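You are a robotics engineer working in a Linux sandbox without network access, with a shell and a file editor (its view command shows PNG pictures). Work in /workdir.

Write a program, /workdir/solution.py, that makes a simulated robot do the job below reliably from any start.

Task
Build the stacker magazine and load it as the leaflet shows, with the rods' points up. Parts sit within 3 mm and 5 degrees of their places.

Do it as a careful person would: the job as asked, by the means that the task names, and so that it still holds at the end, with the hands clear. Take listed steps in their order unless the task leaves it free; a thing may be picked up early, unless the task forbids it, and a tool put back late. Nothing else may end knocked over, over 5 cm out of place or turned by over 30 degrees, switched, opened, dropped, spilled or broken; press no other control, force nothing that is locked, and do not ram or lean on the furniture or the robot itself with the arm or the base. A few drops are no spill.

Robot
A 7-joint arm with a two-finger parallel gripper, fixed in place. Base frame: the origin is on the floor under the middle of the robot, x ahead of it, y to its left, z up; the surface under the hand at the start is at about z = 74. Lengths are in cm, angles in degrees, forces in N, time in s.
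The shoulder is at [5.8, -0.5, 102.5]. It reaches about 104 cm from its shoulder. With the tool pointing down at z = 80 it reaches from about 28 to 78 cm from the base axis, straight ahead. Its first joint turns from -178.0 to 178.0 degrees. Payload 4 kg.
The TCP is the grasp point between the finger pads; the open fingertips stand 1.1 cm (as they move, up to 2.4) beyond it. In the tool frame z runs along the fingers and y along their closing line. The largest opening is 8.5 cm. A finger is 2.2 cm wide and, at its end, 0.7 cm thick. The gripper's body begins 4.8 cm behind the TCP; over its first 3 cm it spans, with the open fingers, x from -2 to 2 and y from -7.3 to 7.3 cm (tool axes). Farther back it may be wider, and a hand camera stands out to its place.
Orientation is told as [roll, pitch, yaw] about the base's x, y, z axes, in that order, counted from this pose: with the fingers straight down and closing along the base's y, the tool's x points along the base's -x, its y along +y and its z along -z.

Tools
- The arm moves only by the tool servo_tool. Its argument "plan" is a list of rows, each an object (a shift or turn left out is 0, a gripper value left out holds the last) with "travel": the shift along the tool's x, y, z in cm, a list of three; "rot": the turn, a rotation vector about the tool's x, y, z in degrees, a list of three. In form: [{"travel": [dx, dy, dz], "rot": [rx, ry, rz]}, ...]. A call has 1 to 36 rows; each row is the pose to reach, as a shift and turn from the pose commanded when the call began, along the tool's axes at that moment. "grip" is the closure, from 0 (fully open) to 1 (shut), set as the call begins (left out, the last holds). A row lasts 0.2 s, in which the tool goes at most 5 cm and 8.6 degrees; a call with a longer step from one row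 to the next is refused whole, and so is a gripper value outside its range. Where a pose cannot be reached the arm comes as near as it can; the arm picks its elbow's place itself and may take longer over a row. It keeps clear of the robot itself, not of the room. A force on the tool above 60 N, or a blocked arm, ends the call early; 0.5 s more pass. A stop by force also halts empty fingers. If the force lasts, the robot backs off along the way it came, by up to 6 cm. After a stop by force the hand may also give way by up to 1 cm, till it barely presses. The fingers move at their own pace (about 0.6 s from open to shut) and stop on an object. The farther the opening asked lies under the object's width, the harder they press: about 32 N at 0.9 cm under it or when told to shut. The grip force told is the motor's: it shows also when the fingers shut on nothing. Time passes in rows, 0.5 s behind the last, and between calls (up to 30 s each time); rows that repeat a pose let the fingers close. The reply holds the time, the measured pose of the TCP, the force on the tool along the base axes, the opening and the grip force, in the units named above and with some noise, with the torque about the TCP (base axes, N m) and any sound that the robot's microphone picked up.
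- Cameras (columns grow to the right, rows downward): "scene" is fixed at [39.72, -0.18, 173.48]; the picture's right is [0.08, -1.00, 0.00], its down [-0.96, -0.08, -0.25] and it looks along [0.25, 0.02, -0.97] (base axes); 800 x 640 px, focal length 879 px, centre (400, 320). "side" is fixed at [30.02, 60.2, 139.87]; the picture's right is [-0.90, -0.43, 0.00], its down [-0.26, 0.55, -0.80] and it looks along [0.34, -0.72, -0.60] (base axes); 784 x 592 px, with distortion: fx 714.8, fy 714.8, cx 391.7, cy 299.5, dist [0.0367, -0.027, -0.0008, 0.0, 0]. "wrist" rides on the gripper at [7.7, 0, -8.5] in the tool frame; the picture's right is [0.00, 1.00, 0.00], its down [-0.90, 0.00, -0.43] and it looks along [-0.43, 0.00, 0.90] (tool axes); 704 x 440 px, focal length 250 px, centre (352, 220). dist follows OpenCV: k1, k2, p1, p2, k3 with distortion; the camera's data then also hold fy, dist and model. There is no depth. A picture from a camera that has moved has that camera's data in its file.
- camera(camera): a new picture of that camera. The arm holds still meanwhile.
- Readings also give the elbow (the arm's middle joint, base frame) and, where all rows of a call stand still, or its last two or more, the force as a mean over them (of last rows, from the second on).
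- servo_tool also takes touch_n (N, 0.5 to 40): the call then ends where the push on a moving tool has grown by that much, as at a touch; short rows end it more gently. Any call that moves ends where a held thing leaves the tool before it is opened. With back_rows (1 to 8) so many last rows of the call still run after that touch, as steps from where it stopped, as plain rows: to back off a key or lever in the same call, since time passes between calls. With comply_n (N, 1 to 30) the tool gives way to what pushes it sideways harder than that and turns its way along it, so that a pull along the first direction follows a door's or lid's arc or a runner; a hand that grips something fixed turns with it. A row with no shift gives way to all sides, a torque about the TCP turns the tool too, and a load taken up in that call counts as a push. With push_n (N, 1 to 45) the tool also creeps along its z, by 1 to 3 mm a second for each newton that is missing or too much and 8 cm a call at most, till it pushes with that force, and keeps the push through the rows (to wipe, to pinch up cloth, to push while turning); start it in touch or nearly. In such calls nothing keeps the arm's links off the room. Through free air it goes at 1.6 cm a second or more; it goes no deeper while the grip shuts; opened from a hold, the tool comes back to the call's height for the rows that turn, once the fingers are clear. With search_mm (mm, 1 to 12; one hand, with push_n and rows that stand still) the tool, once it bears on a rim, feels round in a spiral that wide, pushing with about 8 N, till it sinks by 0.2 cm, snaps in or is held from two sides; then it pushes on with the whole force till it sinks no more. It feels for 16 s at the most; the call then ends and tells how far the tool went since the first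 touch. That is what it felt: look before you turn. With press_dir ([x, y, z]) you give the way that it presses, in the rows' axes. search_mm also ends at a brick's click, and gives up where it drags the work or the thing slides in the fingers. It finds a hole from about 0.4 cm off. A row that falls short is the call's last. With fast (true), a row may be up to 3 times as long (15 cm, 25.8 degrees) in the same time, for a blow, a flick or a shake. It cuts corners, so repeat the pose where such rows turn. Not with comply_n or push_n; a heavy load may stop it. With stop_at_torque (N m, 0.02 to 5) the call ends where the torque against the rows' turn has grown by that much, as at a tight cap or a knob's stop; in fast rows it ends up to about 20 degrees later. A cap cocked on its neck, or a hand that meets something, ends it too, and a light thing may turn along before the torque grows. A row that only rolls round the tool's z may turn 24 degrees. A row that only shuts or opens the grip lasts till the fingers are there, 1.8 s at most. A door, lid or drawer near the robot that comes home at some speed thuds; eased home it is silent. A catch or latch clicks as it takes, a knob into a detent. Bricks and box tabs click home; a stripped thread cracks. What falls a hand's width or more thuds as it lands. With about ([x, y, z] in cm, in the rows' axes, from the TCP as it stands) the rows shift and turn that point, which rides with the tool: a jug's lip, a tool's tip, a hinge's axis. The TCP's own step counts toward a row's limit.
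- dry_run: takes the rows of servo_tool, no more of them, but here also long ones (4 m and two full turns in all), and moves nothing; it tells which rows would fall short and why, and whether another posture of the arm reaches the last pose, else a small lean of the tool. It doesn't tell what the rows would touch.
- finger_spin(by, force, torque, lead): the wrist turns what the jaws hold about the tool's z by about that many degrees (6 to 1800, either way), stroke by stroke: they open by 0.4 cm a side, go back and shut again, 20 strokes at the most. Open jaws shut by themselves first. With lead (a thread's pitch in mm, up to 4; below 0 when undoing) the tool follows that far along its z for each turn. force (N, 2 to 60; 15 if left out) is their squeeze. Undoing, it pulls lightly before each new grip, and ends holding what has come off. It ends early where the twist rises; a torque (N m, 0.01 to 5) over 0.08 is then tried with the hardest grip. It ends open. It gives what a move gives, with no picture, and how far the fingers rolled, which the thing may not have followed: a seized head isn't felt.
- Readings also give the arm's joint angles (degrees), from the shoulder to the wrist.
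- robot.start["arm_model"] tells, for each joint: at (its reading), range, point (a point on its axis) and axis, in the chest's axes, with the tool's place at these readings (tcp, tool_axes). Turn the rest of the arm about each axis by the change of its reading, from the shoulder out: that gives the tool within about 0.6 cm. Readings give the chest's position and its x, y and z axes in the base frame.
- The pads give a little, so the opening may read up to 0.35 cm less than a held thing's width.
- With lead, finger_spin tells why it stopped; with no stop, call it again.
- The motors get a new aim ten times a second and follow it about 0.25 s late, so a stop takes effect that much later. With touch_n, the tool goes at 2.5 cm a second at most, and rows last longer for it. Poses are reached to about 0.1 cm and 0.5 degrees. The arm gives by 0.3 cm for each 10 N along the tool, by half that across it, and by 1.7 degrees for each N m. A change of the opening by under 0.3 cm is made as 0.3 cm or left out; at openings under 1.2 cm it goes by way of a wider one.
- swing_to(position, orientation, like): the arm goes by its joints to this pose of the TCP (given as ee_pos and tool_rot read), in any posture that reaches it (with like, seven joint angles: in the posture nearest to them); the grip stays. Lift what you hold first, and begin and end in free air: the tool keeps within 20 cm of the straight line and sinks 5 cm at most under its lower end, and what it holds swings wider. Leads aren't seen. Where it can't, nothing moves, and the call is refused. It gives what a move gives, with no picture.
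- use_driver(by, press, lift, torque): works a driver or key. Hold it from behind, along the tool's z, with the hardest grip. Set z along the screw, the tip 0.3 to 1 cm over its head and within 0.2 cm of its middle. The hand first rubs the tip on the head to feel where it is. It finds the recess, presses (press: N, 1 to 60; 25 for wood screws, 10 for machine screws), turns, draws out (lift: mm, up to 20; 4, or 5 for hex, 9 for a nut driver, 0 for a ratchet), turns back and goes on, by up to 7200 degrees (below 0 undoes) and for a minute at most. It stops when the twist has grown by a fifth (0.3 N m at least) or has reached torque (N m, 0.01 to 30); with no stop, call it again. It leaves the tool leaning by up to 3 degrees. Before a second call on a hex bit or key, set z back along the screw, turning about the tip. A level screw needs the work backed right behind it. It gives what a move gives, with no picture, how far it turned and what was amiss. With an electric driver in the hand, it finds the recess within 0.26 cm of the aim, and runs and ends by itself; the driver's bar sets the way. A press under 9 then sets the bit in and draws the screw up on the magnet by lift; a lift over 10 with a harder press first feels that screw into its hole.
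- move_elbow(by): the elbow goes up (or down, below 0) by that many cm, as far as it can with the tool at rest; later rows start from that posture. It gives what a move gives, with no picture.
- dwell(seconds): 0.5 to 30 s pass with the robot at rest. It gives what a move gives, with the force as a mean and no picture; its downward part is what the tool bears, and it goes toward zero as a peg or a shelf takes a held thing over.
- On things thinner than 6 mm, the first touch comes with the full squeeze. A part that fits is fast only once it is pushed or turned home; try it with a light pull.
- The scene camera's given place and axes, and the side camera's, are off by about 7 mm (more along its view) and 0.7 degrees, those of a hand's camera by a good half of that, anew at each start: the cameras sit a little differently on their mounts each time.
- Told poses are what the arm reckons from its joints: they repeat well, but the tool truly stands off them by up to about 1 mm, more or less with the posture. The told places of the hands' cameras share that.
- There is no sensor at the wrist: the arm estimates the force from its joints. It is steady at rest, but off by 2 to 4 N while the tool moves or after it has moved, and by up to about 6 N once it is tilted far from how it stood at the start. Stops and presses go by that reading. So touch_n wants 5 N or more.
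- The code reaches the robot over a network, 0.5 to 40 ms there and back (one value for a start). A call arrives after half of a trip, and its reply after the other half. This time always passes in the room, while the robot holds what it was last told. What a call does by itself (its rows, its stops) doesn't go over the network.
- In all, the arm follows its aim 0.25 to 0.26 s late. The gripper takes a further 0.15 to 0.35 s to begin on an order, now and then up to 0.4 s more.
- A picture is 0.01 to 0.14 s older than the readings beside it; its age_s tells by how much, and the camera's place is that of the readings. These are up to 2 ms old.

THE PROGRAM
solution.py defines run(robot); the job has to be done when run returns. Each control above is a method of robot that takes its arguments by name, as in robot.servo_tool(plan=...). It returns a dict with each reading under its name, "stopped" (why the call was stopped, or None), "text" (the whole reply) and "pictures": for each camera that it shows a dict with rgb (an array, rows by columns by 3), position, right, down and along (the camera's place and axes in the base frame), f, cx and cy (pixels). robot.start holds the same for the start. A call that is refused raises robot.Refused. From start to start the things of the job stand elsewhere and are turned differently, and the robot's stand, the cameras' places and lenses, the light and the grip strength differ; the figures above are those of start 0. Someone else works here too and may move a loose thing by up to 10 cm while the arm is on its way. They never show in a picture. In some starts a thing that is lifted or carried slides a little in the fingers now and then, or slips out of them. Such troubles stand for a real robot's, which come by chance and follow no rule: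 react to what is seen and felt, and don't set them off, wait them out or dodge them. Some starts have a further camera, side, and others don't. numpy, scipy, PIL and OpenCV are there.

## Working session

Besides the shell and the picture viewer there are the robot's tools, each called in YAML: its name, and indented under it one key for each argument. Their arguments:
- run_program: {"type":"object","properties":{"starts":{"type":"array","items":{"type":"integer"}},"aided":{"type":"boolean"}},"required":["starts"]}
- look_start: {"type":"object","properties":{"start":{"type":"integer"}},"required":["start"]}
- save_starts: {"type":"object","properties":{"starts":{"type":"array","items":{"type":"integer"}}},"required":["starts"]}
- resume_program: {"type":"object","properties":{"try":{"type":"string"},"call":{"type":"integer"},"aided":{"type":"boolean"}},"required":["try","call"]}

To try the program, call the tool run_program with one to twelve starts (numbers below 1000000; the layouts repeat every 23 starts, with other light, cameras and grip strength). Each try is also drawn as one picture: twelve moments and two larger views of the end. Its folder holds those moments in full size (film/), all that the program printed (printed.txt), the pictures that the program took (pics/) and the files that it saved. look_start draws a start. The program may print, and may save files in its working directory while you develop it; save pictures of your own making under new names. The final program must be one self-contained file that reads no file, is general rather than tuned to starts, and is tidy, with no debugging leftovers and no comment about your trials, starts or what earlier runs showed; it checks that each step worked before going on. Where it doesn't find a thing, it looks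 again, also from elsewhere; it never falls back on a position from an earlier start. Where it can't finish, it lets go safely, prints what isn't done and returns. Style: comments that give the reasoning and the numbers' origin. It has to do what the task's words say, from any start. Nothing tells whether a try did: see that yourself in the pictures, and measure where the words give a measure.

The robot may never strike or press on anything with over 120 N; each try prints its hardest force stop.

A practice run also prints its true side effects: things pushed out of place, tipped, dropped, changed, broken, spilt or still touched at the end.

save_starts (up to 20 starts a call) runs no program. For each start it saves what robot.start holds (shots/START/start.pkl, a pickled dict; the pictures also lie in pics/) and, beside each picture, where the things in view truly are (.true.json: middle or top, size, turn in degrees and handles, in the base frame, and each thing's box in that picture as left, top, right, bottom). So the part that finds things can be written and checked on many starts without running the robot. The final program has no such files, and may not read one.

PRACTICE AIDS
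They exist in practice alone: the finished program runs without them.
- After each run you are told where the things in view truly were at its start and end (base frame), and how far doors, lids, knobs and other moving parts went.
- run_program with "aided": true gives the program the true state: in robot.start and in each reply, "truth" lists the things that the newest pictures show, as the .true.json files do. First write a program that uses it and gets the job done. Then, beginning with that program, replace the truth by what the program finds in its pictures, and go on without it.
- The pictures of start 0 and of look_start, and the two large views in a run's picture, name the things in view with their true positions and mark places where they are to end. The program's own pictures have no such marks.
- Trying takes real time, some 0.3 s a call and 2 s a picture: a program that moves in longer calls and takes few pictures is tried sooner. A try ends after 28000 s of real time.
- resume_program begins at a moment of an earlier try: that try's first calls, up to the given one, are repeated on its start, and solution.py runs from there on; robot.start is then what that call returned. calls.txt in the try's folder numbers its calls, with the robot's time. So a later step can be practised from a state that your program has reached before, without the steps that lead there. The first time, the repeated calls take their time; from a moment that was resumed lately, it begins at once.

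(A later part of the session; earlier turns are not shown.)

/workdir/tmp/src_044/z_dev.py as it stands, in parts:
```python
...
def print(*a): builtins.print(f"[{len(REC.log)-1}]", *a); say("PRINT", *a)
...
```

```bash
cd /workdir; cat src/f_job.py
```

```text
# --------------------------------------------------------------------------------------------
# The job
# --------------------------------------------------------------------------------------------

# Three ways to see the whole table in four pictures from 35 cm: the hand's x, first y and heading.
SURVEYS = ((58, -30, -90), (55, -36, 90), (48, -22, -90))
# Views of the base from all sides tell the camera's mount from the base's place:
# shift from the base's middle, heading and pitch.
CALIBRATION = (((-1, 3), -90, 0), ((-11, 3), -90, 0), ((1, 0), 0, 20), ((-10, 0), 0, -15), ((-2, -3), 90, 0))
# A hole's chamfer takes a rod from 1 mm off, so these shifts cover 3 mm all round.
PROBES = [(0, 0)] + [(radius * np.cos(angle), radius * np.sin(angle)) for radius, places in ((0.14, 6), (0.28, 12))
                     for angle in np.linspace(0, 2 * np.pi, places, endpoint=False)]
ATTEMPTS = 12


def steps():
    """The leaflet's steps: each part with its place in the base's frame."""
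    for x, y in sorted(BASE_HOLES, key=lambda hole: -hole[1]):
        yield Thing(ROD, frame((x, y, ROD.height - BASE_HOLE_DEPTH)))
    top = PLATE.height
    yield Thing(PLATE, frame((0, 0, top)))
    for shape in (SLUG, DISC, SLUG):
        top += shape.height
        for x in POCKETS:
            yield Thing(shape, frame((x, 0, top)))


class Job:
    def __init__(self, robot):
        self.arm = Arm(robot)
        self.bench = Bench()
        self.surveys = cycle(SURVEYS)
        self.taken_at = None        # the hand's pose at the last grip

    # ---- looking round

    def look_round(self):
        """Four views of the table, each time from another side."""
        x, first, heading = next(self.surveys)
        views = []
        for y in sorted(first + 22 * np.arange(4), reverse=bool(self.arm.pose[1, 3] > 3)):
            self.arm.travel(hand_at((x, y, 100), heading))
            views.append(self.arm.look())
        return views

    def get_bearings(self):
        """Finds the base, calibrates the camera on it, and then finds the rest."""
        for _ in SURVEYS:
            try:
                self.arm.unwind()
                views = self.look_round()
                for guess in spot(BASE, views, TABLE_Z + BASE.height, TABLE_MIDDLE, TABLE_HALF):
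                    _, base, support = calibrate(self.arm.mount, guess, views)
                    if support > 0.75:      # the leaflet's grey panels reach 0.6
                        self.measure_base(base, views)
                        self.bench.take_stock(views)
                        return
            except Mishap as mishap:
                print(f"{mishap}; looking again")
        raise Unfinished("the base was not found")

    def measure_base(self, base, views):
        """Adds close views and a touch to the far views, for the base's pose and the camera's mount."""
        arm, bench, close = self.arm, self.bench, []
        for shift, heading, pitch in CALIBRATION:
            arm.travel(within_reach(hand_at(place_of(base.pose) + (*shift, 11), heading, pitch)))
            close.append(arm.look())
        # The pictures alone leave the height open by 2 mm.
        felt = self.feel_height(place_of(base.pose))
        if abs(felt - base.pose[2, 3]) < 0.6:
            base.pose = at_height(base.pose, felt)
        arm.mount, bench.base, _ = calibrate(arm.mount, base, views + close, z_slack=0.0)
        bench.z = bench.base.pose[2, 3] - BASE.height

    def feel_height(self, point):
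        """Touches a top at about this point with the shut fingers, and tells how high it is."""
        arm = self.arm
        hand = hand_over(point) @ frame((0.6, 0, -fingertip(0.0)))      # a pitched hand touches with this corner
        arm.travel(raised(hand, 3.0))
        arm.open_to(0.0)
        if arm.lower(raised(hand, 0.7)) < 0.3:
            arm.lower(raised(hand, -0.8), step=0.15, touch=7.0)
        felt = carry(arm.pose, corners(hand_blocks(0.0)))[:, 2].min() + 0.07      # the tips give by that much
        arm.move(raised(hand, 3.0))
        return felt

    # ---- choosing poses

    def best_seat(self, held, place, obstacles):
        """The cost and the hand's pose that put a held thing into a place."""
        hands = [seat @ inv(held.pose) for seat in seats(held.shape, place)]
        # It does no harm if the hand is stopped 3 mm short.
        costs = [awkwardness(raised(hand, 0.3), held, HANDLING[held.shape].leave, obstacles, self.bench.z)
                 for hand in hands]
        return min(costs), hands[np.argmin(costs)]

    def best_grip(self, thing, place=None):
        """The hand's pose in the thing's frame. If no grip allows to put it in its place, any that lifts it."""
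        obstacles = self.bench.obstacles(but=thing)
        options = grip_options(thing, obstacles, self.bench.z)
        good = [grip for cost, grip in options[:40] if cost < options[0][0] + 1.5]
        for grip in good if place is not None else []:
            if self.best_seat(Thing(thing.shape, inv(grip)), place, obstacles)[0] < np.inf:
                return grip
        return options[0][1] if options else None

    # ---- taking

    def choose(self, shape):
        """The part to take next, if possible one that the fingers get round.

        What was dropped comes first, since it may be in the way. Then the nearest, so that the
        way to the farther ones gets clear.
        """
        bench = self.bench
        things = [thing for thing in bench.loose if thing.shape in looks(shape)]
        if shape is ROD:
            things += sorted(map(bench.rod_in, bench.slots), key=lambda rod: norm(place_of(rod.pose) - SHOULDER))
        else:
            things.sort(key=lambda thing: (thing.pose[2, 3] < max(bench.levels(shape)) + 0.5,
                                           norm(place_of(thing.pose) - SHOULDER)))
        if not things:
            raise Mishap(f"no {shape.name} is in sight")
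        return next((thing for thing in things if thing.shape in looks(ROD) or self.best_grip(thing) is not None),
                    things[0])

    def sight(self, thing, views):
        """Updates the pose of the thing that is to be taken, and tells by how far that changed it."""
        bench, before = self.bench, thing.pose
        if thing.shape is ROD:
            slot = inv(bench.rack.pose) @ thing.pose
            seen = bench.refresh(bench.rack, views)
            thing.pose = bench.rack.pose @ slot
        else:
            seen = bench.refresh(thing, views)
        if not seen:
            bench.ghosts.append(before)
            raise Mishap(f"the {thing.shape.name} is not where it was")
        hull = thing.shape.hull()
        return norm(carry(thing.pose, hull) - carry(before, hull), axis=1).max()

    def reach_for(self, thing, place):
        """Brings the open fingers round a part, looking at it again on the way."""
        arm, shape = self.arm, thing.shape
        for _ in range(4):
            grip = self.best_grip(thing, place)
            arm.approach(arm.lookout(thing.summit()) if grip is None else thing.pose @ grip, thing)
            views = [arm.look()]
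            if self.sight(thing, views) > 0.8:
                continue
            if grip is None:
                if shape is not ROD and self.best_grip(thing) is None:
                    self.nudge(thing)
                continue
            if shape is ROD:        # the hand is only just above its point already
                break
            if arm.lower(raised(thing.pose @ grip, HANDLING[shape].depths[0] + 1.8)) > 0.5:
                raise Mishap("something is in the hand's way")
            views.append(arm.look())
            if self.sight(thing, views[1:]) < 0.8 and self.sight(thing, views) < 0.8:
                break
        else:
            raise Mishap(f"the {shape.name} is not seen well or can't be reached")
        hand = thing.pose @ grip
        arm.move(at_height(hand, arm.aim[2, 3]))
        if arm.lower(hand) > 0.3:
            if shape is ROD:        # it may only lean in its hole, and then has to be sought as a dropped one
                self.bench.forget(thing)
                self.bench.ghosts.append(thing.pose)
            raise Mishap(f"the fingers don't get round the {shape.name}")

    def nudge(self, thing):
        """Drags a part with the fingertips, just as far as there is room to grip it."""
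        arm, bench = self.arm, self.bench
        obstacles = bench.obstacles(but=thing)
        for shifts in drags(thing.shape):
            stages = [Thing(thing.shape, thing.pose @ shift) for shift in shifts]
            overlaps = [overlap(stage, obstacles) for stage in stages]
            if (overlaps[-1] or max(overlaps) > 1.5 * overlaps[0]
                    or not bench.over_table(stages[-1]).all()
                    or not grip_options(stages[-1], obstacles, bench.z)):
                continue
            for press in presses(thing.shape):
                if all(awkwardness(stage.pose @ press, None, 0.0, obstacles, bench.z) < np.inf for stage in stages):
                    arm.approach(thing.pose @ press, thing)
                    arm.open_to(0.0)
                    arm.lower(raised(thing.pose @ press, 1.0))
                    arm.lower(raised(thing.pose @ press, -0.5), step=0.15, touch=6.0)
                    # The pads grip far better than the table: 6 N are enough for the heaviest part.
                    arm.follow(at_height(stages[-1].pose @ press, arm.aim[2, 3]), 0.4, push_n=6.0)
                    arm.aim, thing.pose = arm.pose, stages[-1].pose
                    arm.rise()
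                    arm.open_to(HANDLING[thing.shape].take)
                    return

    def examine(self, rod):
        """Finds a dropped rod from both its sides, and where a lying one's point is from straight above."""
        arm, bench = self.arm, self.bench
        obstacles = bench.obstacles(but=rod)
        for _ in range(3):
            before, views = rod.pose, []
            for aside in (-6, 6, 0):
                lookout = arm.lookout(carry(before, (0, aside, 0)))
                if clearance(lookout, arm.opening, obstacles) > 0.5:
                    arm.travel(lookout)
                    views.append(arm.look())
            if views and rod.shape is STANDING_ROD:
                bench.forget(rod)
                for view in views:
                    bench.hide_lookalikes(view)
                point, support = find_point(place_of(before), views)
                if support < 0.45:      # half of the flat's rim shows, or more
                    break
                rod.shape, rod.pose = ROD, bench.rod_under(point, views)
                return
            found = bench.search(rod.shape, views, place_of(before), 10, dropped=True) if views else []
            if not found:
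                break
            nearest = min(found, key=lambda new: apart(new.pose, before))
            rod.pose = recognise([settled(nearest, obstacles, bench.z), nearest], views)[0].pose
            if apart(rod.pose, before) < 2.5:
                blunt = bluntness(rod, views[-1])
                rod.pose = rod.pose @ frame(turn=180 * UP * (blunt < 0))
                if abs(blunt) > 0.08 and bench.lies_free(rod) and self.can_stand_up(rod.pose, obstacles):
                    rod.shape = LAID_OUT_ROD
                return
        bench.ghosts.append(rod.pose)
        raise Mishap("the dropped rod is not seen well")

    def can_stand_up(self, pose, obstacles):
        return bool(grip_options(Thing(LAID_OUT_ROD, pose), obstacles, self.bench.z))

    def reach_for_dropped(self, rod, place):
        """Brings the open fingers round a dropped rod; if it lies anyhow, down to what it lies on."""
        arm = self.arm
        self.examine(rod)
        if rod.shape is FALLEN_ROD and (self.best_grip(rod) is None or overlap(rod, self.bench.obstacles(but=rod))):
            self.nudge(rod)
            self.examine(rod)
        grip = self.best_grip(rod, place if rod.shape is ROD else None)
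        if grip is None:
            raise Mishap("there is no room for the fingers round the dropped rod")
        hand = rod.pose @ grip
        back = rod.pose[:3, 2] if rod.shape is ROD else UP      # along a leaning rod
        arm.travel(frame((HANDLING[rod.shape].depths[0] + 1.3) * back) @ hand)
        arm.lower(frame(1.5 * back) @ hand)
        if rod.shape is not FALLEN_ROD:
            arm.lower(hand, step=0.25)
        elif arm.lower(raised(hand, -0.6), step=0.15, touch=6.0) > 0.05:
            arm.move(raised(arm.aim, 0.15))
        rod.pose = arm.aim @ inv(grip)

    def take(self, part):
        """Grips a part of this kind, checks its width in the fingers, and lifts it."""
        arm, bench = self.arm, self.bench
        thing = self.choose(part.shape)
        arm.rise()
        arm.open_to(HANDLING[thing.shape].take)
        reach = self.reach_for_dropped if thing.shape in looks(ROD) else self.reach_for
        reach(thing, bench.in_place(part).pose)
        self.taken_at = arm.aim
        arm.open_to(0.0)
        bench.forget(thing)
        if abs(arm.opening - thing.shape.width) > 0.4:      # the pads give by up to 0.35 cm
            bench.ghosts.append(thing.pose)
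            raise Mishap(f"the fingers did not shut on the {thing.shape.name}")
        arm.held = Thing(thing.shape, inv(arm.pose) @ thing.pose)
        if thing.shape is LAID_OUT_ROD:
            arm.held = Thing(ROD, inv(arm.aim) @ thing.pose @ ROD_IN_BAR)
        arm.held.pose[1, 3] = 0     # the pads have centred it
        arm.move(raised(arm.aim, 3.0), step=1.0)

    # ---- putting

    def check_hold(self, view):
        """Updates a flat part's pose in the hand, in case that it has slid. A rod is left to the touch."""
        held = self.arm.held
        if held.shape is not ROD:
            # Only the plate is long enough to swing; in one view, a disc's bevel would pass for a lean.
            found, support = recognise([Thing(held.shape, view.hand @ held.pose)], [view],
                                       lean=8 if held.shape is PLATE else 0)
            if support > SEEN:
                held.pose = inv(view.hand) @ found.pose

    def line_up(self, hand):
        """Looks at the held thing and at the base, from above the seat or as near as both show."""
        arm, bench = self.arm, self.bench
        # A slug or a disc hides the base's one end, so the other has to be in the picture.
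        # The plate hides all that is under it.
        middle = place_of(bench.base.pose) + 3 * hand[:3, 0]
        shifts = [(-11, 0, 0), (-6, 0, 22), (-14, 8, 22)]
        lookouts = [within_reach(lifted(placed(hand, middle + shift), arm.held)) for shift in shifts]
        if arm.held.shape is not PLATE:
            lookouts.insert(0, hand if arm.held.shape is ROD else placed(hand, middle))
        for lookout in lookouts:
            arm.travel(lookout)
            view = arm.look()
            self.check_hold(view)
            view.hide(carry(view.hand @ arm.held.pose, arm.held.shape.hull()))
            bench.hide_fitted(view, bench.base.pose[2, 3])
            if bench.refresh(bench.base, [view]):
                return
        raise Mishap("the base is not where it was")

    def put(self, part):
        """Puts the held thing into its place. Tells False if it had to be set aside instead."""
        arm, bench = self.arm, self.bench

        def seat():
            return self.best_seat(arm.held, bench.base.pose @ part.pose, bench.obstacles())

        for _ in range(3):
            cost, hand = (np.inf, None) if arm.held.shape is FALLEN_ROD else seat()
            if cost < np.inf:
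                self.line_up(hand)
                cost, hand = seat()
            if cost == np.inf:
                self.set_aside()
                return False
            arm.travel(hand)
            if self.insert(hand):
                arm.open_to(HANDLING[part.shape].leave)
                arm.rise()
                return True
        raise Mishap(f"the {part.shape.name} does not go in")

    def sink(self, hand):
        """Lowers the held thing until it bears on something, and tells by how much the hand is short of a pose."""
        goal = raised(hand, -0.2)
        # A touch on a chamfer or on a rod's point passes; so go on as long as the thing sinks.
        before, gap = np.inf, self.arm.lower(goal, step=0.25)
        while 0.55 < gap < before - 0.15:
            before, gap = gap, self.arm.lower(goal, step=0.2)
        return gap - 0.2

    def insert(self, hand, depth=BASE_HOLE_DEPTH):
        """Lowers the held thing to its seat, and tells whether it got there."""
        arm = self.arm
        gap = self.sink(hand)
        if arm.held.shape is not ROD:
            return gap < 0.35
        # A rod that misses its hole stops short by the hole's depth. If it stops elsewhere, it is
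        # in, and has slid down in the fingers by that much.
        if not -0.7 < gap - depth < 0.4:
            return gap < HANDLING[ROD].depths[0]

        def probe(shift, start):
            goal = frame((*shift, 0)) @ hand
            arm.move(at_height(arm.aim, hand[2, 3] + start))
            arm.move(raised(goal, start))
            return self.sink(goal)

        # It may still be either. So its foot feels for the top beside the hole, and then for the
        # place where it sinks in from there.
        top = probe((0.7, 0), gap + depth + 0.4)
        return any(probe(shift, top + 0.4) < top - 1.1 for shift in PROBES)

    def set_aside(self):
        """Puts the held thing down where it is easy to take: a rod in its block, the rest on the table.

        If there is no such place, it goes back to where it was taken.
        """
        arm, bench, held = self.arm, self.bench, self.arm.held
        obstacles = bench.obstacles()
        if held.shape is ROD:
            places = [bench.rod_in(slot).pose for slot in RACK_HOLES if slot not in bench.slots]
        else:
            places = sorted(bench.free_places(held.shape), key=lambda place: apart(place, arm.aim))
        for place in places:
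            cost, hand = self.best_seat(held, place, obstacles)
            if cost < np.inf and (held.shape is not FALLEN_ROD or self.can_stand_up(hand @ held.pose, obstacles)):
                break
        else:
            hand = self.taken_at
        arm.travel(hand)
        if held.shape is ROD:
            in_block = inv(bench.rack.pose) @ hand
            bench.refresh(bench.rack, [arm.look()])
            hand = bench.rack.pose @ in_block
            arm.travel(hand)
            self.insert(hand, RACK_HOLE_DEPTH)
            bench.slots += [slot for slot in RACK_HOLES if apart(bench.rod_in(slot).pose, hand @ held.pose) < 1]
        else:
            arm.lower(raised(hand, 1.0))
            arm.lower(raised(hand, -0.5), step=0.2, touch=6.0)
            bench.loose.append(Thing(held.shape, hand @ held.pose))
        arm.open_to(HANDLING[held.shape].leave)
        arm.rise()

    def offset(self, part):
        """Looks for a flat part in its place, and tells how far it lies to one side; infinite if it isn't there."""
        arm, bench = self.arm, self.bench
        place = bench.in_place(part).pose
        above = place_of(place) + (19 if part.shape is PLATE else 9) * UP       # a plate may lean up from the rods
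        for lookout in (arm.aim, hand_over(above, -90), hand_over(above, 90)):
            arm.travel(lookout)
            view = arm.look()
            bench.hide_fitted(view, place[2, 3])
            found, support = fit(Thing(part.shape, place), [view], (0.3, 0.3, 0.5, 0, 0, 0), 0.4)
            miss = place_of(inv(place) @ found.pose)
            if support > 0.45 and norm(miss) < 0.6:
                return abs(miss[1])
        return np.inf

    def at_pocket(self, x, z):
        """The upright hand over a pocket, closing through the gaps between its rods; z counts from the base's top."""
        return min((self.bench.base.pose @ hand_at((x, 0, z), heading) for heading in (0, 180)),
                   key=lambda hand: abs(twist_of(hand)))

    def square_up(self, x):
        """Shuts the pads round a pocket's whole pile. Centring one part alone would drag the one under it."""
        arm, ways = self.arm, HANDLING[SLUG]
        hand = self.at_pocket(x, PLATE.height + SLUG.height - ways.depths[0] + fingertip(SLUG.width))
        arm.travel(within_reach(lifted(hand)))
        arm.open_to(ways.take)
        arm.move(at_height(hand, arm.aim[2, 3]))
        if arm.lower(hand) < 0.3:
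            arm.open_to(0.0)
            arm.open_to(ways.leave)
        arm.rise()

    def settle(self, part, shaken):
        """Tells whether a part sits in its place, after squaring up the piles if need be.

        The rods give so much that a falling slug or disc can leave any part of a pile 4 mm to one side.
        """
        if part.shape is ROD:       # its point mirrors too much to be seen for sure
            point = place_of(self.bench.in_place(part).pose)
            return abs(self.feel_height(point) - point[2]) < 0.5
        offset = self.offset(part)
        if part.shape is not PLATE and offset < np.inf and (shaken or offset > 0.2):
            for x in {other.pose[0, 3] for other in (*self.bench.fitted, part) if other.shape in (SLUG, DISC)}:
                self.square_up(x)
            offset = self.offset(part)
        return offset < 0.3

    # ---- the steps

    def add(self, part):
        """Fetches a part and fits it; after a mishap it looks round and tries again."""
        in_doubt = False
        for attempt in range(ATTEMPTS):
            try:
                if in_doubt and self.recover(part):
                    return
                in_doubt = False
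                self.take(part)
                if self.put(part):
                    if self.settle(part, shaken=attempt > 0):
                        return
                    raise Mishap(f"the {part.shape.name} is not found in its place")
            except Mishap as mishap:
                print(f"{mishap}; looking again")
                in_doubt = True
        raise Unfinished(f"a {part.shape.name} could not be fitted")

    def recover(self, part):
        """Finds out where everything is. Tells whether the part has ended in its place after all."""
        bench = self.bench
        over_magazine = apart(self.arm.pose, bench.base.pose) < 12
        self.withdraw()
        bench.take_stock(self.look_round())
        if self.settle(part, shaken=True):
            return True
        # What stands on its edge between the rods isn't recognised, so the fingers feel for it.
        if part.shape is not ROD and (bench.is_lost(part.shape) or over_magazine and part.shape.round):
            for x in POCKETS:
                self.clear_pocket(x, part.shape)
            bench.take_stock(self.look_round())
            if self.settle(part, shaken=True):
                return True
        for _ in SURVEYS[1:]:       # a lost part has to be found, as it may be in the way
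            if bench.is_lost(part.shape):
                bench.take_stock(self.look_round())
        # A rod may have stuck in its hole's mouth. From afar its point is easily missed against the base.
        stuck = Thing(STANDING_ROD, raised(bench.in_place(part).pose, 1.2))
        if part.shape is ROD and bench.missing(ROD) > 0 and not bench.is_doubtful(stuck):
            bench.loose.append(stuck)
        return False

    def clear_pocket(self, x, shape):
        """Shuts the fingers just over a pocket's pile, and takes out a part that leans there."""
        arm = self.arm
        pile = max((part.pose[2, 3] for part in self.bench.fitted
                    if part.shape is not ROD and abs(part.pose[0, 3] - x) < 3), default=0.0)
        tips = max(pile + 0.2, ROD.height - BASE_HOLE_DEPTH - 3.8)      # only so much of them fits between the rods
        hand = self.at_pocket(x, tips + fingertip(0.0))
        above = within_reach(at_height(hand, CLEAR_Z + 5.5))            # on its edge a part is up to 5.7 cm tall
        arm.travel(above)
        arm.open_to(FULL_OPENING)
        arm.move(at_height(hand, CLEAR_Z + 2))
        arm.lower(hand)
        arm.open_to(0.0)
        arm.move(above, step=1.0)
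        if arm.opening > 0.4:
            self.lay_flat(shape)

    def lay_flat(self, shape):
        """Puts a part that is held anyhow on the table, and tips it over in case it stays on its edge."""
        arm, bench = self.arm, self.bench
        room = bench.free_places(replace(shape, length=shape.length + 10, width=14.0))    # it may be held off centre
        place = min(room, key=lambda place: apart(place, arm.aim), default=self.taken_at)
        hand = min((hand_at((*place[:2, 3], bench.z + fingertip(0.0)), heading_of(place) + turn) for turn in (0, 180)),
                   key=lambda hand: abs(twist_of(hand)))
        across = np.array((0, 1, 0) if arm.opening < 3 else (1, 0, 0))      # held by its faces, or by its rim
        arm.travel(at_height(hand, arm.aim[2, 3]))
        arm.lower(hand, step=0.3, touch=6.0)
        arm.open_to(min(arm.opening + 1.5, FULL_OPENING))
        start, end = (raised(hand, 3.7) @ frame(shift * across) for shift in (-4.0, 1.5))
        arm.travel(start)
        arm.open_to(0.0)
        arm.move(start)
        arm.move(end, step=0.5)

    def let_go(self):
        """Empties the hand without dropping anything."""
        arm = self.arm
        if arm.held:
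            with suppress(Mishap):      # it may slip out on the way
                self.set_aside()
        if arm.is_shut:
            arm.open_to(min(arm.opening + 1.5, FULL_OPENING))

    def withdraw(self):
        """Leaves the hand empty, open and well above everything."""
        self.let_go()
        self.arm.rise()
        self.arm.travel(within_reach(at_height(self.arm.aim, 100)))


def run(robot):
    job = Job(robot)
    to_do = list(steps())
    try:
        job.get_bearings()
        while to_do:
            job.add(to_do[0])
            job.bench.note_fitted(to_do.pop(0))
        print("The magazine is built and loaded.")
    except (Unfinished, Mishap, robot.Refused) as why:
        print(f"Stopped: {why}. Not fitted: {', '.join(part.shape.name for part in to_do)}.")
    with suppress(Mishap, robot.Refused):       # an arm that is stopped here stays where it is
        job.withdraw()
```

```bash
cd /workdir; ls runs/045_start4007 | head -30; sed -n 1,60p runs/045_start4007/log.txt | cut -c1-200; sed -n 100,165p runs/045_start4007/calls.txt | cut -c1-220
```

```text
calls.pkl
calls.txt
film
film.png
log.txt
mount.npy
pics
printed.txt
solution.py
[  0    0] unwind  -> None [53.0, 15.3, -1.7, 82.6, 0.5, 82.1, 125.3]
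[  9   14] calibrate  -> ([ 7.53 -0.2  -8.64]h90l25.3, base@[60.25 10.53 76.59]h-90l0.0, 1.00) 
[ 24   41] feel_height [60.25 10.53 76.59] -> 76.61 
[ 24   41] calibrate  -> ([ 7.99  0.35 -8.68]h90l25.2, base@[59.52 10.01 76.61]h-90l0.0, 1.00) 
[ 24   41] take_stock  -> None 6 slots [0, 0, 0, 0]()
[ 24   41] get_bearings  -> None None
[ 24   41] choose  -> rod@[46.86 30.48 83.21]h-98l0.0 
[ 28   53] refresh rod block@[49.92 34.71 77.01]h-98l0.0 -> True sup 0.72 
[ 32   59] take  -> None w1.21
[ 35   63] check_hold  -> None held [ 0.05  0.   -1.29]h135l0.1 mid [61.34 15.19 91.47] 
[ 35   63] refresh base@[59.53 10.02 76.61]h-90l0.0 -> True sup 1.00 
[ 38   75] insert [61.29 15.2  82.12]h15l0.1 -> True [61.33 15.22 82.14]h15l0.2
[ 45   86] feel_height [61.34 15.22 83.41] -> 83.40 
[ 45   86] settle rod@[-5.2  1.8  6.8]h0l0.0 -> True 
[ 45   86] choose  -> rod@[47.54 35.04 83.21]h-98l0.0 
[ 48   90] refresh rod block@[49.94 34.71 77.01]h-98l0.0 -> True sup 0.84 
[ 52   96] take  -> None w1.21
[ 55  101] check_hold  -> None held [ 0.04  0.   -1.31]h135l0.2 mid [61.34  9.95 91.48] 
[ 55  101] refresh base@[59.56 10.02 76.61]h-90l0.0 -> True sup 1.00 
[ 58  113] insert [61.34 10.   82.1 ]h45l0.2 -> True [61.37 10.06 82.1 ]h45l0.1
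[ 65  124] feel_height [61.36 10.03 83.41] -> 83.39 
[ 65  124] settle rod@[0.  1.8 6.8]h0l0.0 -> True 
[ 65  124] choose  -> rod@[51.68 29.82 83.21]h-98l0.0 
[ 68  128] refresh rod block@[49.92 34.71 77.01]h-98l0.0 -> True sup 0.88 
[ 72  134] take  -> None w1.21
[ 75  138] check_hold  -> None held [ 0.05  0.   -1.32]h150l0.1 mid [61.42  4.76 91.55] 
[ 75  138] refresh base@[59.55 10.02 76.61]h-90l0.0 -> True sup 1.00 
[ 78  151] insert [61.31  4.78 82.09]h45l0.1 -> True [61.33  4.8  82.07]h45l0.1
[ 85  162] feel_height [61.35  4.82 83.41] -> 83.37 
[ 85  162] settle rod@[5.2 1.8 6.8]h0l0.0 -> True 
[ 85  162] choose  -> rod@[52.29 34.37 83.21]h-98l0.0 
[ 88  166] refresh rod block@[49.89 34.71 77.01]h-98l0.0 -> True sup 0.94 
[ 92  173] take  -> None w1.21
[ 95  177] check_hold  -> None held [-0.01  0.   -1.28]h150l0.3 mid [57.77 15.19 91.45] 
[ 95  177] refresh base@[59.55 10.01 76.61]h-90l0.0 -> True sup 1.00 
[ 98  190] insert [57.77 15.21 82.13]h15l0.3 -> True [57.77 15.22 82.13]h15l0.4
[105  199] feel_height [57.76 15.21 83.41] -> 83.42 
[105  199] settle rod@[-5.2 -1.8  6.8]h0l0.0 -> True 
[105  199] choose  -> rod@[48.15 39.6  83.21]h-98l0.0 
[108  203] refresh rod block@[49.92 34.66 77.01]h-98l0.0 -> True sup 0.89 
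[112  210] take  -> None w1.21
[115  214] check_hold  -> None held [-0.04  0.   -1.32]h135l0.1 mid [57.85 10.03 91.48] 
[115  214] refresh base@[59.54 10.04 76.61]h-90l0.0 -> True sup 0.98 
[151  273] insert [57.78 10.04 82.09]h-0l0.1 -> True [57.82  9.87 81.92]h0l0.4
[158  283] feel_height [57.74 10.04 83.41] -> 82.60 
[158  283] settle rod@[ 0.  -1.8  6.8]h0l0.0 -> False 
[158  283] PRINT the rod is not found in its place; looking again
[168  295] take_stock  -> None 1 slots [0, 0, 0, 0](fallen rod@[52.71 10.18 76.89]h-176l25.0)
[173  334] feel_height [57.73 10.04 83.41] -> 82.66 
[173  334] settle rod@[ 0.  -1.8  6.8]h0l0.0 -> False 
[173  334] choose  -> fallen rod@[52.71 10.18 76.89]h-176l25.0 
[180  340] bluntness  -> -0.28 
[180  340] examine fallen rod@[52.35 10.19 76.74]h5l28.8 -> None 
[187  360] nudge fallen rod@[54.1  10.33 77.7 ]h5l28.8 -> None 
[193  364] bluntness  -> -1.24 
[193  364] examine fallen rod@[52.17 10.44 76.82]h8l27.9 -> None 
[198  383] take  -> None w1.15
[204  397] set_aside  -> None 
[204  397] choose  -> fallen rod@[70.    6.   75.21]h90l0.0 
[211  404] bluntness  -> 0.22 
100 192.0 s servo_tool
101 193.1 s servo_tool
102 194.2 s servo_tool
103 195.7 s servo_tool
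104 198.2 s servo_tool
105 199.4 s servo_tool
106 200.7 s servo_tool
107 203.1 s servo_tool
108 203.1 s camera
109 204.3 s servo_tool
110 207.0 s servo_tool
111 208.3 s servo_tool
112 209.8 s servo_tool
113 211.7 s servo_tool
114 214.0 s servo_tool
115 214.0 s camera
116 215.2 s servo_tool
117 223.0 s servo_tool
118 225.4 s servo_tool
119 226.9 s servo_tool
120 228.0 s servo_tool
121 229.1 s servo_tool
122 230.7 s servo_tool
123 232.1 s servo_tool
124 233.2 s servo_tool
125 234.3 s servo_tool
126 236.0 s servo_tool
127 237.4 s servo_tool
128 238.5 s servo_tool
129 239.6 s servo_tool
130 241.3 s servo_tool
131 242.8 s servo_tool
132 243.9 s servo_tool
133 245.0 s servo_tool
134 246.7 s servo_tool
135 248.1 s servo_tool
136 249.2 s servo_tool
137 250.3 s servo_tool
138 252.0 s servo_tool
139 253.4 s servo_tool
140 254.5 s servo_tool
141 255.6 s servo_tool
142 257.4 s servo_tool
143 258.8 s servo_tool
144 259.9 s servo_tool
145 261.0 s servo_tool
146 263.0 s servo_tool
147 264.6 s servo_tool
148 265.7 s servo_tool
149 266.8 s servo_tool
150 269.0 s servo_tool
151 272.9 s servo_tool
152 274.0 s servo_tool
153 275.4 s servo_tool
154 276.7 s servo_tool
155 277.8 s servo_tool
156 279.3 s servo_tool
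157 282.0 s servo_tool
158 283.1 s servo_tool
159 284.3 s servo_tool
160 285.8 s servo_tool
161 288.7 s servo_tool
162 288.7 s camera
163 290.7 s servo_tool
164 290.7 s camera
165 292.6 s servo_tool
```

```bash
cd /workdir; cat src/z_dev.py; cat tmp/rp.py; cat tmp/mont.py
```

```text
# ---- development wrapper
import pickle, time, traceback
np.set_printoptions(suppress=True, precision=2, linewidth=170)
class Rec:
    def __init__(s, robot):
        s.r = robot; s.start = robot.start; s.Refused = robot.Refused; s.t = 0; s.truth = []
        s.log = [("start", {}, s.strip(robot.start))]
    def strip(s, rep):
        d = {k: v for k, v in rep.items() if k != "pictures"}
        d["pictures"] = {c: {k: v for k, v in p.items() if k != "rgb"} for c, p in (rep.get("pictures") or {}).items()}
        return d
    def __getattr__(s, n):
        def f(**kw):
            rep = getattr(s.r, n)(**kw); s.log.append((n, kw, s.strip(rep))); s.t = rep.get("t", s.t)
            if rep.get("truth") is not None and n == "camera": s.truth = rep["truth"]
            if rep.get("stopped") and "as much as was asked" not in rep["stopped"]: say("STOP", rep["stopped"][:170])
            return rep
        return f
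REC = None
import builtins
OUT = open("log.txt", "w")
def say(*a): builtins.print(f"[{len(REC.log)-1:3d} {REC.t:4.0f}]" if REC else "", *a, file=OUT, flush=True)
def print(*a): builtins.print(f"[{len(REC.log)-1}]", *a); say("PRINT", *a)
def show(x):
    if isinstance(x, Thing): return f"{x.shape.name}@{show(x.pose)}"
    if isinstance(x, np.ndarray) and x.shape == (4, 4): return f"{place_of(x)}h{heading_of(x):.0f}l{lean_of(x):.1f}"
    if isinstance(x, (tuple, list)): return "(" + ", ".join(map(show, x)) + ")"
    if isinstance(x, (float, np.floating)): return f"{x:.2f}"
    if isinstance(x, (View, Job, Arm, Bench)): return "."
    if isinstance(x, Shape): return x.name
    if isinstance(x, np.ndarray) and x.size > 9: return "."
    return str(x)
def trace(owner, name, post=None, args=True):
    old = getattr(owner, name, None) if owner else globals().get(name)
    if old is None: return
    def new(*a, **k):
        r = old(*a, **k)
        say(name, " ".join(s for s in map(show, a) if s.strip("(., )")) if args else "", "->", show(r), post(*a) if post else "")
        return r
    setattr(owner, name, new) if owner else globals().__setitem__(name, new)
_rec = recognise
def recognise(g, v, *a, **k):
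    r = _rec(g, v, *a, **k); global LAST; LAST = r[1]; return r
def true_near(name, p):
    c = [t for t in REC.truth if t["name"].endswith(name.split()[-1])]
    if not c: return ""
    t = min(c, key=lambda t: norm(np.array(t["centre"]) - p))
    return f"TRUE {t['centre']} y{t['yaw']} t{t['tilt']}"
def held_truth(job, *a):
    h = job.arm.held; p = job.arm.pose @ h.pose @ frame((0, 0, -h.shape.height / 2))
    return f"held {show(h.pose)} mid {place_of(p)} " + true_near(h.shape.name, place_of(p))
DROPS = {}; LAST_STEP = 99
_servo = Arm.servo
def servo(arm, poses, **o):
    """Practice only: lets a carried part go, to rehearse the recovery."""
    h = arm.held
    if h and not o and DROPS.get(h.shape.name) and len(poses) > 3:
        todo = DROPS[h.shape.name]
        is_lift = apart(poses[-1], arm.aim) < 1 and poses[-1][2, 3] > arm.aim[2, 3] + 3.5
        is_carry = apart(poses[-1], arm.aim) > 5 and len(poses) > 4
        if (is_lift if todo[0] == 2 else is_carry) and todo.pop(0):
            n = int(RNG.uniform(0.2, 1.0) * (len(poses) - 2))
            if n: _servo(arm, poses[:n])
            say("INJ", h.shape.name, place_of(arm.aim))
            arm.held = None; _servo(arm, poses[n:], grip=1 - (h.shape.width + 1) / 8.5); arm.held = h
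            return _servo(arm, poses[-1:], grip=1)
    return _servo(arm, poses, **o)
Arm.servo = servo
_steps = steps
def steps(): return list(_steps())[:LAST_STEP]
def plan_drops(rng): return {}
trace(None, "calibrate", args=False)
trace(Job, "feel_height")
trace(Job, "get_bearings", lambda j: np.save("mount.npy", j.arm.mount))
trace(Bench, "take_stock", lambda b, v: str(len(b.slots)) + " slots " + str([b.missing(s) for s in STOCK]) + show([t for t in b.loose if t.shape is FALLEN_ROD or t.pose[2, 3] > 76.3]), args=False)
trace(Bench, "refresh", lambda b, t, v: f"sup {LAST:.2f} " + true_near(t.shape.name, place_of(t.pose)))
trace(Job, "choose", args=False)
trace(None, "bluntness", args=False)
trace(Job, "examine", lambda j, r: true_near("rod", place_of(r.pose)))
trace(Job, "take", lambda j, p: f"w{j.arm.opening}", args=False)
trace(Job, "check_hold", held_truth)
trace(Job, "settle"); trace(Job, "offset"); trace(Job, "square_up"); trace(Arm, "unwind", lambda a: str(REC.log[-1][2]["joint angles"]))
trace(Job, "clear_pocket", lambda j, x, s: f"w{j.arm.opening}"); trace(Job, "set_aside"); trace(Job, "nudge")
trace(Job, "insert", lambda j, *a: show(j.arm.pose))
_run = run
def run(robot):
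    global REC, RNG, DROPS
    RNG = np.random.default_rng(int(np.asarray(robot.start["pictures"]["wrist"]["rgb"], int).sum())); DROPS = plan_drops(RNG)
    REC = Rec(robot); t0 = time.process_time()
    try: _run(REC)
    except Exception: print(traceback.format_exc())
    finally:
        pickle.dump(REC.log, open("calls.pkl", "wb")); say("cpu", time.process_time() - t0)
exec(open('/workdir/tmp/off.py').read())
import os
class Run:
    def __init__(s,name,cal=True):
        s.d='/workdir/runs/'+name; s.log=pickle.load(open(s.d+'/calls.pkl','rb')); s.shots=[i for i,l in enumerate(s.log) if l[0]=='camera']
        st=s.log[0][2]; s.mount=told_mount({'pictures':st['pictures'],'rep':st})
        if os.path.exists(s.d+'/mount.npy'): s.mount=np.load(s.d+'/mount.npy')
        elif cal:
            V=[s.view(i) for i in s.shots[:9]]; g=spot(BASE,V[:4],76.6,TABLE_MIDDLE,TABLE_HALF)[0]; s.mount,s.base,r=calibrate(s.mount,g,V); np.save(s.d+'/mount.npy',s.mount)
    def rep(s,i):
        while 'ee_pos' not in s.log[i][2]: i-=1
        return s.log[i][2]
    def view(s,i):
        p=dict(s.log[i][2]['pictures']['wrist']); p['rgb']=cv2.imread(sorted(glob.glob(s.d+'/pics/*_wrist.png'))[-len(s.shots):][s.shots.index(i)])[...,::-1]
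        r=s.rep(i); return View(p,hand_from(r),r['gripper_width'],s.mount)
    def truth(s,i): return s.log[i][2].get('truth') or []
def P(t): return f"{place_of(t.pose)} h{heading_of(t.pose):.1f} l{lean_of(t.pose):.1f}"
import sys,glob,cv2,numpy as np
d='/workdir/runs/'+sys.argv[1]; calls=[int(l.split()[0]) for l in open(d+'/calls.txt') if l.split()[3].startswith('camera')]
pics=sorted(glob.glob(d+'/pics/*_wrist.png'))[-len(calls):]
want=[int(x) for x in sys.argv[2:]]; ims=[]
for c in want:
    im=cv2.imread(pics[calls.index(c)]); cv2.putText(im,str(c),(5,25),0,0.8,(0,255,255),2); ims.append(im)
while len(ims)%2: ims.append(0*ims[0])
cv2.imwrite('/workdir/tmp/m.png',np.vstack([np.hstack(ims[i:i+2]) for i in range(0,len(ims),2)]))
```

```bash
cd /workdir; cat > tmp/ins.py <<'E'
import pickle,sys,numpy as np
np.set_printoptions(suppress=True,precision=2,linewidth=200)
L=pickle.load(open('runs/'+sys.argv[1]+'/calls.pkl','rb'))
for i in range(int(sys.argv[2]),int(sys.argv[3])):
    n,kw,r=L[i]
    if 'ee_pos' not in r: print(i,n); continue
    print(i,n,len(kw.get('plan',[])),{k:v for k,v in kw.items() if k!='plan'},r['ee_pos'],r['tool_rot'],'F',r['contact_force'],'w',r['gripper_width'],(r.get('stopped') or '')[:50])
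E
python tmp/ins.py 045_start4007 108 158; python tmp/mont.py 045_start4007 108 115 162 164
```

```text
108 camera
109 servo_tool 3 {} [48.18, 39.6, 86.95] [0.1, -0.1, -143.1] F [1.6, 1.1, -0.2] w 2.6 
110 servo_tool 11 {'touch_n': 8.0} [48.12, 39.51, 81.89] [0.1, -0.1, -143.1] F [0.0, 1.3, 1.0] w 2.6 
111 servo_tool 1 {'grip': 1.0} [48.2, 39.59, 81.89] [0.0, -0.1, -143.1] F [-0.3, 1.8, 0.9] w 1.21 
112 servo_tool 5 {} [48.16, 39.49, 84.88] [0.1, -0.1, -143.1] F [-0.2, 0.5, -0.1] w 1.21 
113 servo_tool 6 {} [48.14, 39.48, 94.46] [0.1, -0.2, -143.1] F [0.0, 1.0, -1.6] w 1.21 
114 servo_tool 9 {} [57.89, 10.02, 94.45] [-0.2, -0.1, -179.9] F [-0.2, 0.5, -0.7] w 1.21 
115 camera
116 servo_tool 3 {} [57.89, 10.06, 94.46] [-0.2, 0.0, -179.9] F [-0.1, 0.5, -0.7] w 1.21 
117 servo_tool 36 {'touch_n': 8.0} [57.79, 10.02, 85.5] [-0.2, -0.1, -179.9] F [0.5, 1.0, 0.2] w 1.21 
118 servo_tool 15 {'touch_n': 8.0} [57.86, 10.03, 84.09] [-0.2, 0.0, -179.9] F [1.8, 1.4, 1.1] w 1.21 stopped in row 10: the force on the tool changed b
119 servo_tool 12 {'touch_n': 8.0} [57.84, 10.05, 84.08] [-0.2, -0.1, -179.9] F [1.8, 1.3, 1.5] w 1.21 stopped in row 5: the force on the tool changed by
120 servo_tool 3 {} [57.79, 9.99, 86.29] [-0.2, 0.0, -179.9] F [0.1, 0.8, -0.7] w 1.21 
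121 servo_tool 3 {} [58.45, 10.04, 86.31] [-0.2, -0.1, -179.9] F [-0.2, 0.8, -0.5] w 1.21 
122 servo_tool 18 {'touch_n': 8.0} [58.54, 10.01, 85.88] [-0.2, 0.0, -179.9] F [0.6, -0.1, 1.0] w 1.21 stopped in row 5: the force on the tool changed by
123 servo_tool 20 {'touch_n': 8.0} [58.51, 10.04, 85.87] [-0.2, -0.1, -179.9] F [0.2, -0.4, 0.4] w 1.21 stopped in row 4: the force on the tool changed by
124 servo_tool 3 {} [58.51, 9.99, 86.26] [-0.2, 0.0, -179.9] F [0.3, -0.3, -1.7] w 1.21 
125 servo_tool 3 {} [57.78, 10.04, 86.23] [0.2, -0.1, -179.9] F [1.7, -0.7, -0.9] w 1.21 
126 servo_tool 18 {'touch_n': 8.0} [57.83, 10.04, 85.82] [0.1, 0.1, -179.9] F [0.5, -0.8, -0.2] w 1.21 stopped in row 6: the force on the tool changed by
127 servo_tool 20 {'touch_n': 8.0} [57.87, 10.09, 85.8] [0.2, 0.0, -179.9] F [0.1, -0.2, 0.2] w 1.21 stopped in row 4: the force on the tool changed by
128 servo_tool 3 {} [57.83, 10.03, 86.28] [0.1, 0.1, -179.9] F [0.0, 0.2, -0.7] w 1.21 
129 servo_tool 3 {} [57.9, 10.14, 86.23] [0.1, 0.1, -179.9] F [-0.1, 0.3, -0.9] w 1.21 
130 servo_tool 18 {'touch_n': 8.0} [57.95, 10.12, 85.77] [0.1, 0.1, -179.9] F [0.5, 1.6, 1.7] w 1.21 stopped in row 6: the force on the tool changed by
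131 servo_tool 20 {'touch_n': 8.0} [57.98, 10.1, 85.75] [0.1, 0.1, -179.9] F [1.1, 2.3, 1.3] w 1.15 stopped in row 5: the force on the tool changed by
132 servo_tool 3 {} [57.89, 10.04, 86.28] [0.1, 0.1, -179.9] F [1.1, 2.5, -0.3] w 1.15 
133 servo_tool 3 {} [57.9, 10.17, 86.21] [0.1, 0.1, -179.9] F [1.2, 2.1, -0.5] w 1.15 
134 servo_tool 18 {'touch_n': 8.0} [57.94, 10.15, 85.77] [0.2, 0.1, -179.9] F [0.6, 1.3, 1.0] w 1.15 stopped in row 6: the force on the tool changed by
135 servo_tool 20 {'touch_n': 8.0} [57.91, 10.13, 85.77] [-0.1, 0.0, 179.6] F [0.6, 2.3, 1.1] w 1.15 stopped in row 4: the force on the tool changed by
136 servo_tool 3 {} [57.85, 10.17, 86.24] [-0.2, 0.0, 179.6] F [-0.3, 2.2, -0.8] w 1.15 
137 servo_tool 3 {} [57.72, 10.14, 86.21] [0.2, -0.3, -179.9] F [0.9, 2.1, -1.2] w 1.15 
138 servo_tool 18 {'touch_n': 8.0} [57.72, 10.14, 85.73] [0.2, -0.1, -179.9] F [0.6, 1.3, -0.5] w 1.15 stopped in row 6: the force on the tool changed by
139 servo_tool 20 {'touch_n': 8.0} [57.75, 10.12, 85.69] [0.2, 0.2, -179.9] F [0.6, 1.0, 0.3] w 1.15 stopped in row 4: the force on the tool changed by
140 servo_tool 3 {} [57.75, 10.13, 86.27] [-0.1, -0.2, -179.9] F [0.0, 1.2, -1.9] w 1.15 
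141 servo_tool 3 {} [57.63, 10.05, 86.31] [-0.1, -0.2, -179.9] F [0.1, 0.6, -1.1] w 1.15 
142 servo_tool 18 {'touch_n': 8.0} [57.72, 10.03, 85.6] [-0.2, 0.1, -179.9] F [0.8, 1.1, -1.3] w 1.15 stopped in row 6: the force on the tool changed by
143 servo_tool 19 {'touch_n': 8.0} [57.73, 10.06, 85.51] [0.2, -0.3, -179.9] F [0.8, 1.5, -0.2] w 1.15 stopped in row 4: the force on the tool changed by
144 servo_tool 3 {} [57.59, 10.09, 86.3] [0.2, -0.2, -179.9] F [0.8, 1.8, -2.3] w 1.15 
145 servo_tool 3 {} [57.63, 9.93, 86.3] [0.2, -0.2, -179.9] F [1.1, 1.7, -1.7] w 1.15 
146 servo_tool 18 {'touch_n': 8.0} [57.85, 9.91, 85.41] [0.1, 0.2, -179.9] F [1.7, 0.2, -1.2] w 1.15 stopped in row 7: the force on the tool changed by
147 servo_tool 18 {'touch_n': 8.0} [57.83, 9.94, 85.29] [0.2, -0.1, -179.9] F [0.7, 0.0, -2.0] w 1.15 stopped in row 5: the force on the tool changed by
148 servo_tool 3 {} [57.71, 9.93, 86.32] [0.1, -0.1, -180.0] F [0.1, 0.7, -1.8] w 1.15 
149 servo_tool 3 {} [57.84, 9.91, 86.28] [0.1, -0.1, -180.0] F [-0.6, 0.5, -1.6] w 1.15 
150 servo_tool 18 {'touch_n': 8.0} [57.96, 9.92, 85.15] [0.1, 0.2, -179.9] F [0.8, 0.8, -2.2] w 1.15 stopped in row 8: the force on the tool changed by
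151 servo_tool 17 {'touch_n': 8.0} [57.82, 9.87, 81.92] [-0.2, -0.3, -180.0] F [-0.1, 1.1, 2.9] w 1.15 
152 servo_tool 1 {'grip': 0.7176470588235294} [57.85, 9.94, 81.85] [-0.2, -0.3, -180.0] F [0.3, 0.6, 2.5] w 2.39 
153 servo_tool 4 {} [57.86, 9.92, 86.97] [-0.2, -0.3, -180.0] F [0.9, 1.3, -0.9] w 2.39 
154 servo_tool 4 {} [58.35, 10.22, 88.89] [0.1, 0.2, -169.1] F [0.3, 0.9, -0.5] w 2.39 
155 servo_tool 1 {'grip': 1.0} [58.34, 10.22, 88.89] [0.1, 0.2, -169.1] F [0.2, 0.9, -0.4] w 0.0 
156 servo_tool 5 {'touch_n': 8.0} [58.31, 10.16, 86.54] [0.1, 0.1, -169.1] F [1.7, 2.4, -0.1] w 0.0 
157 servo_tool 11 {'touch_n': 7.0} [58.34, 10.18, 85.02] [0.1, 0.1, -169.1] F [0.5, 2.5, 0.8] w 0.0 
```

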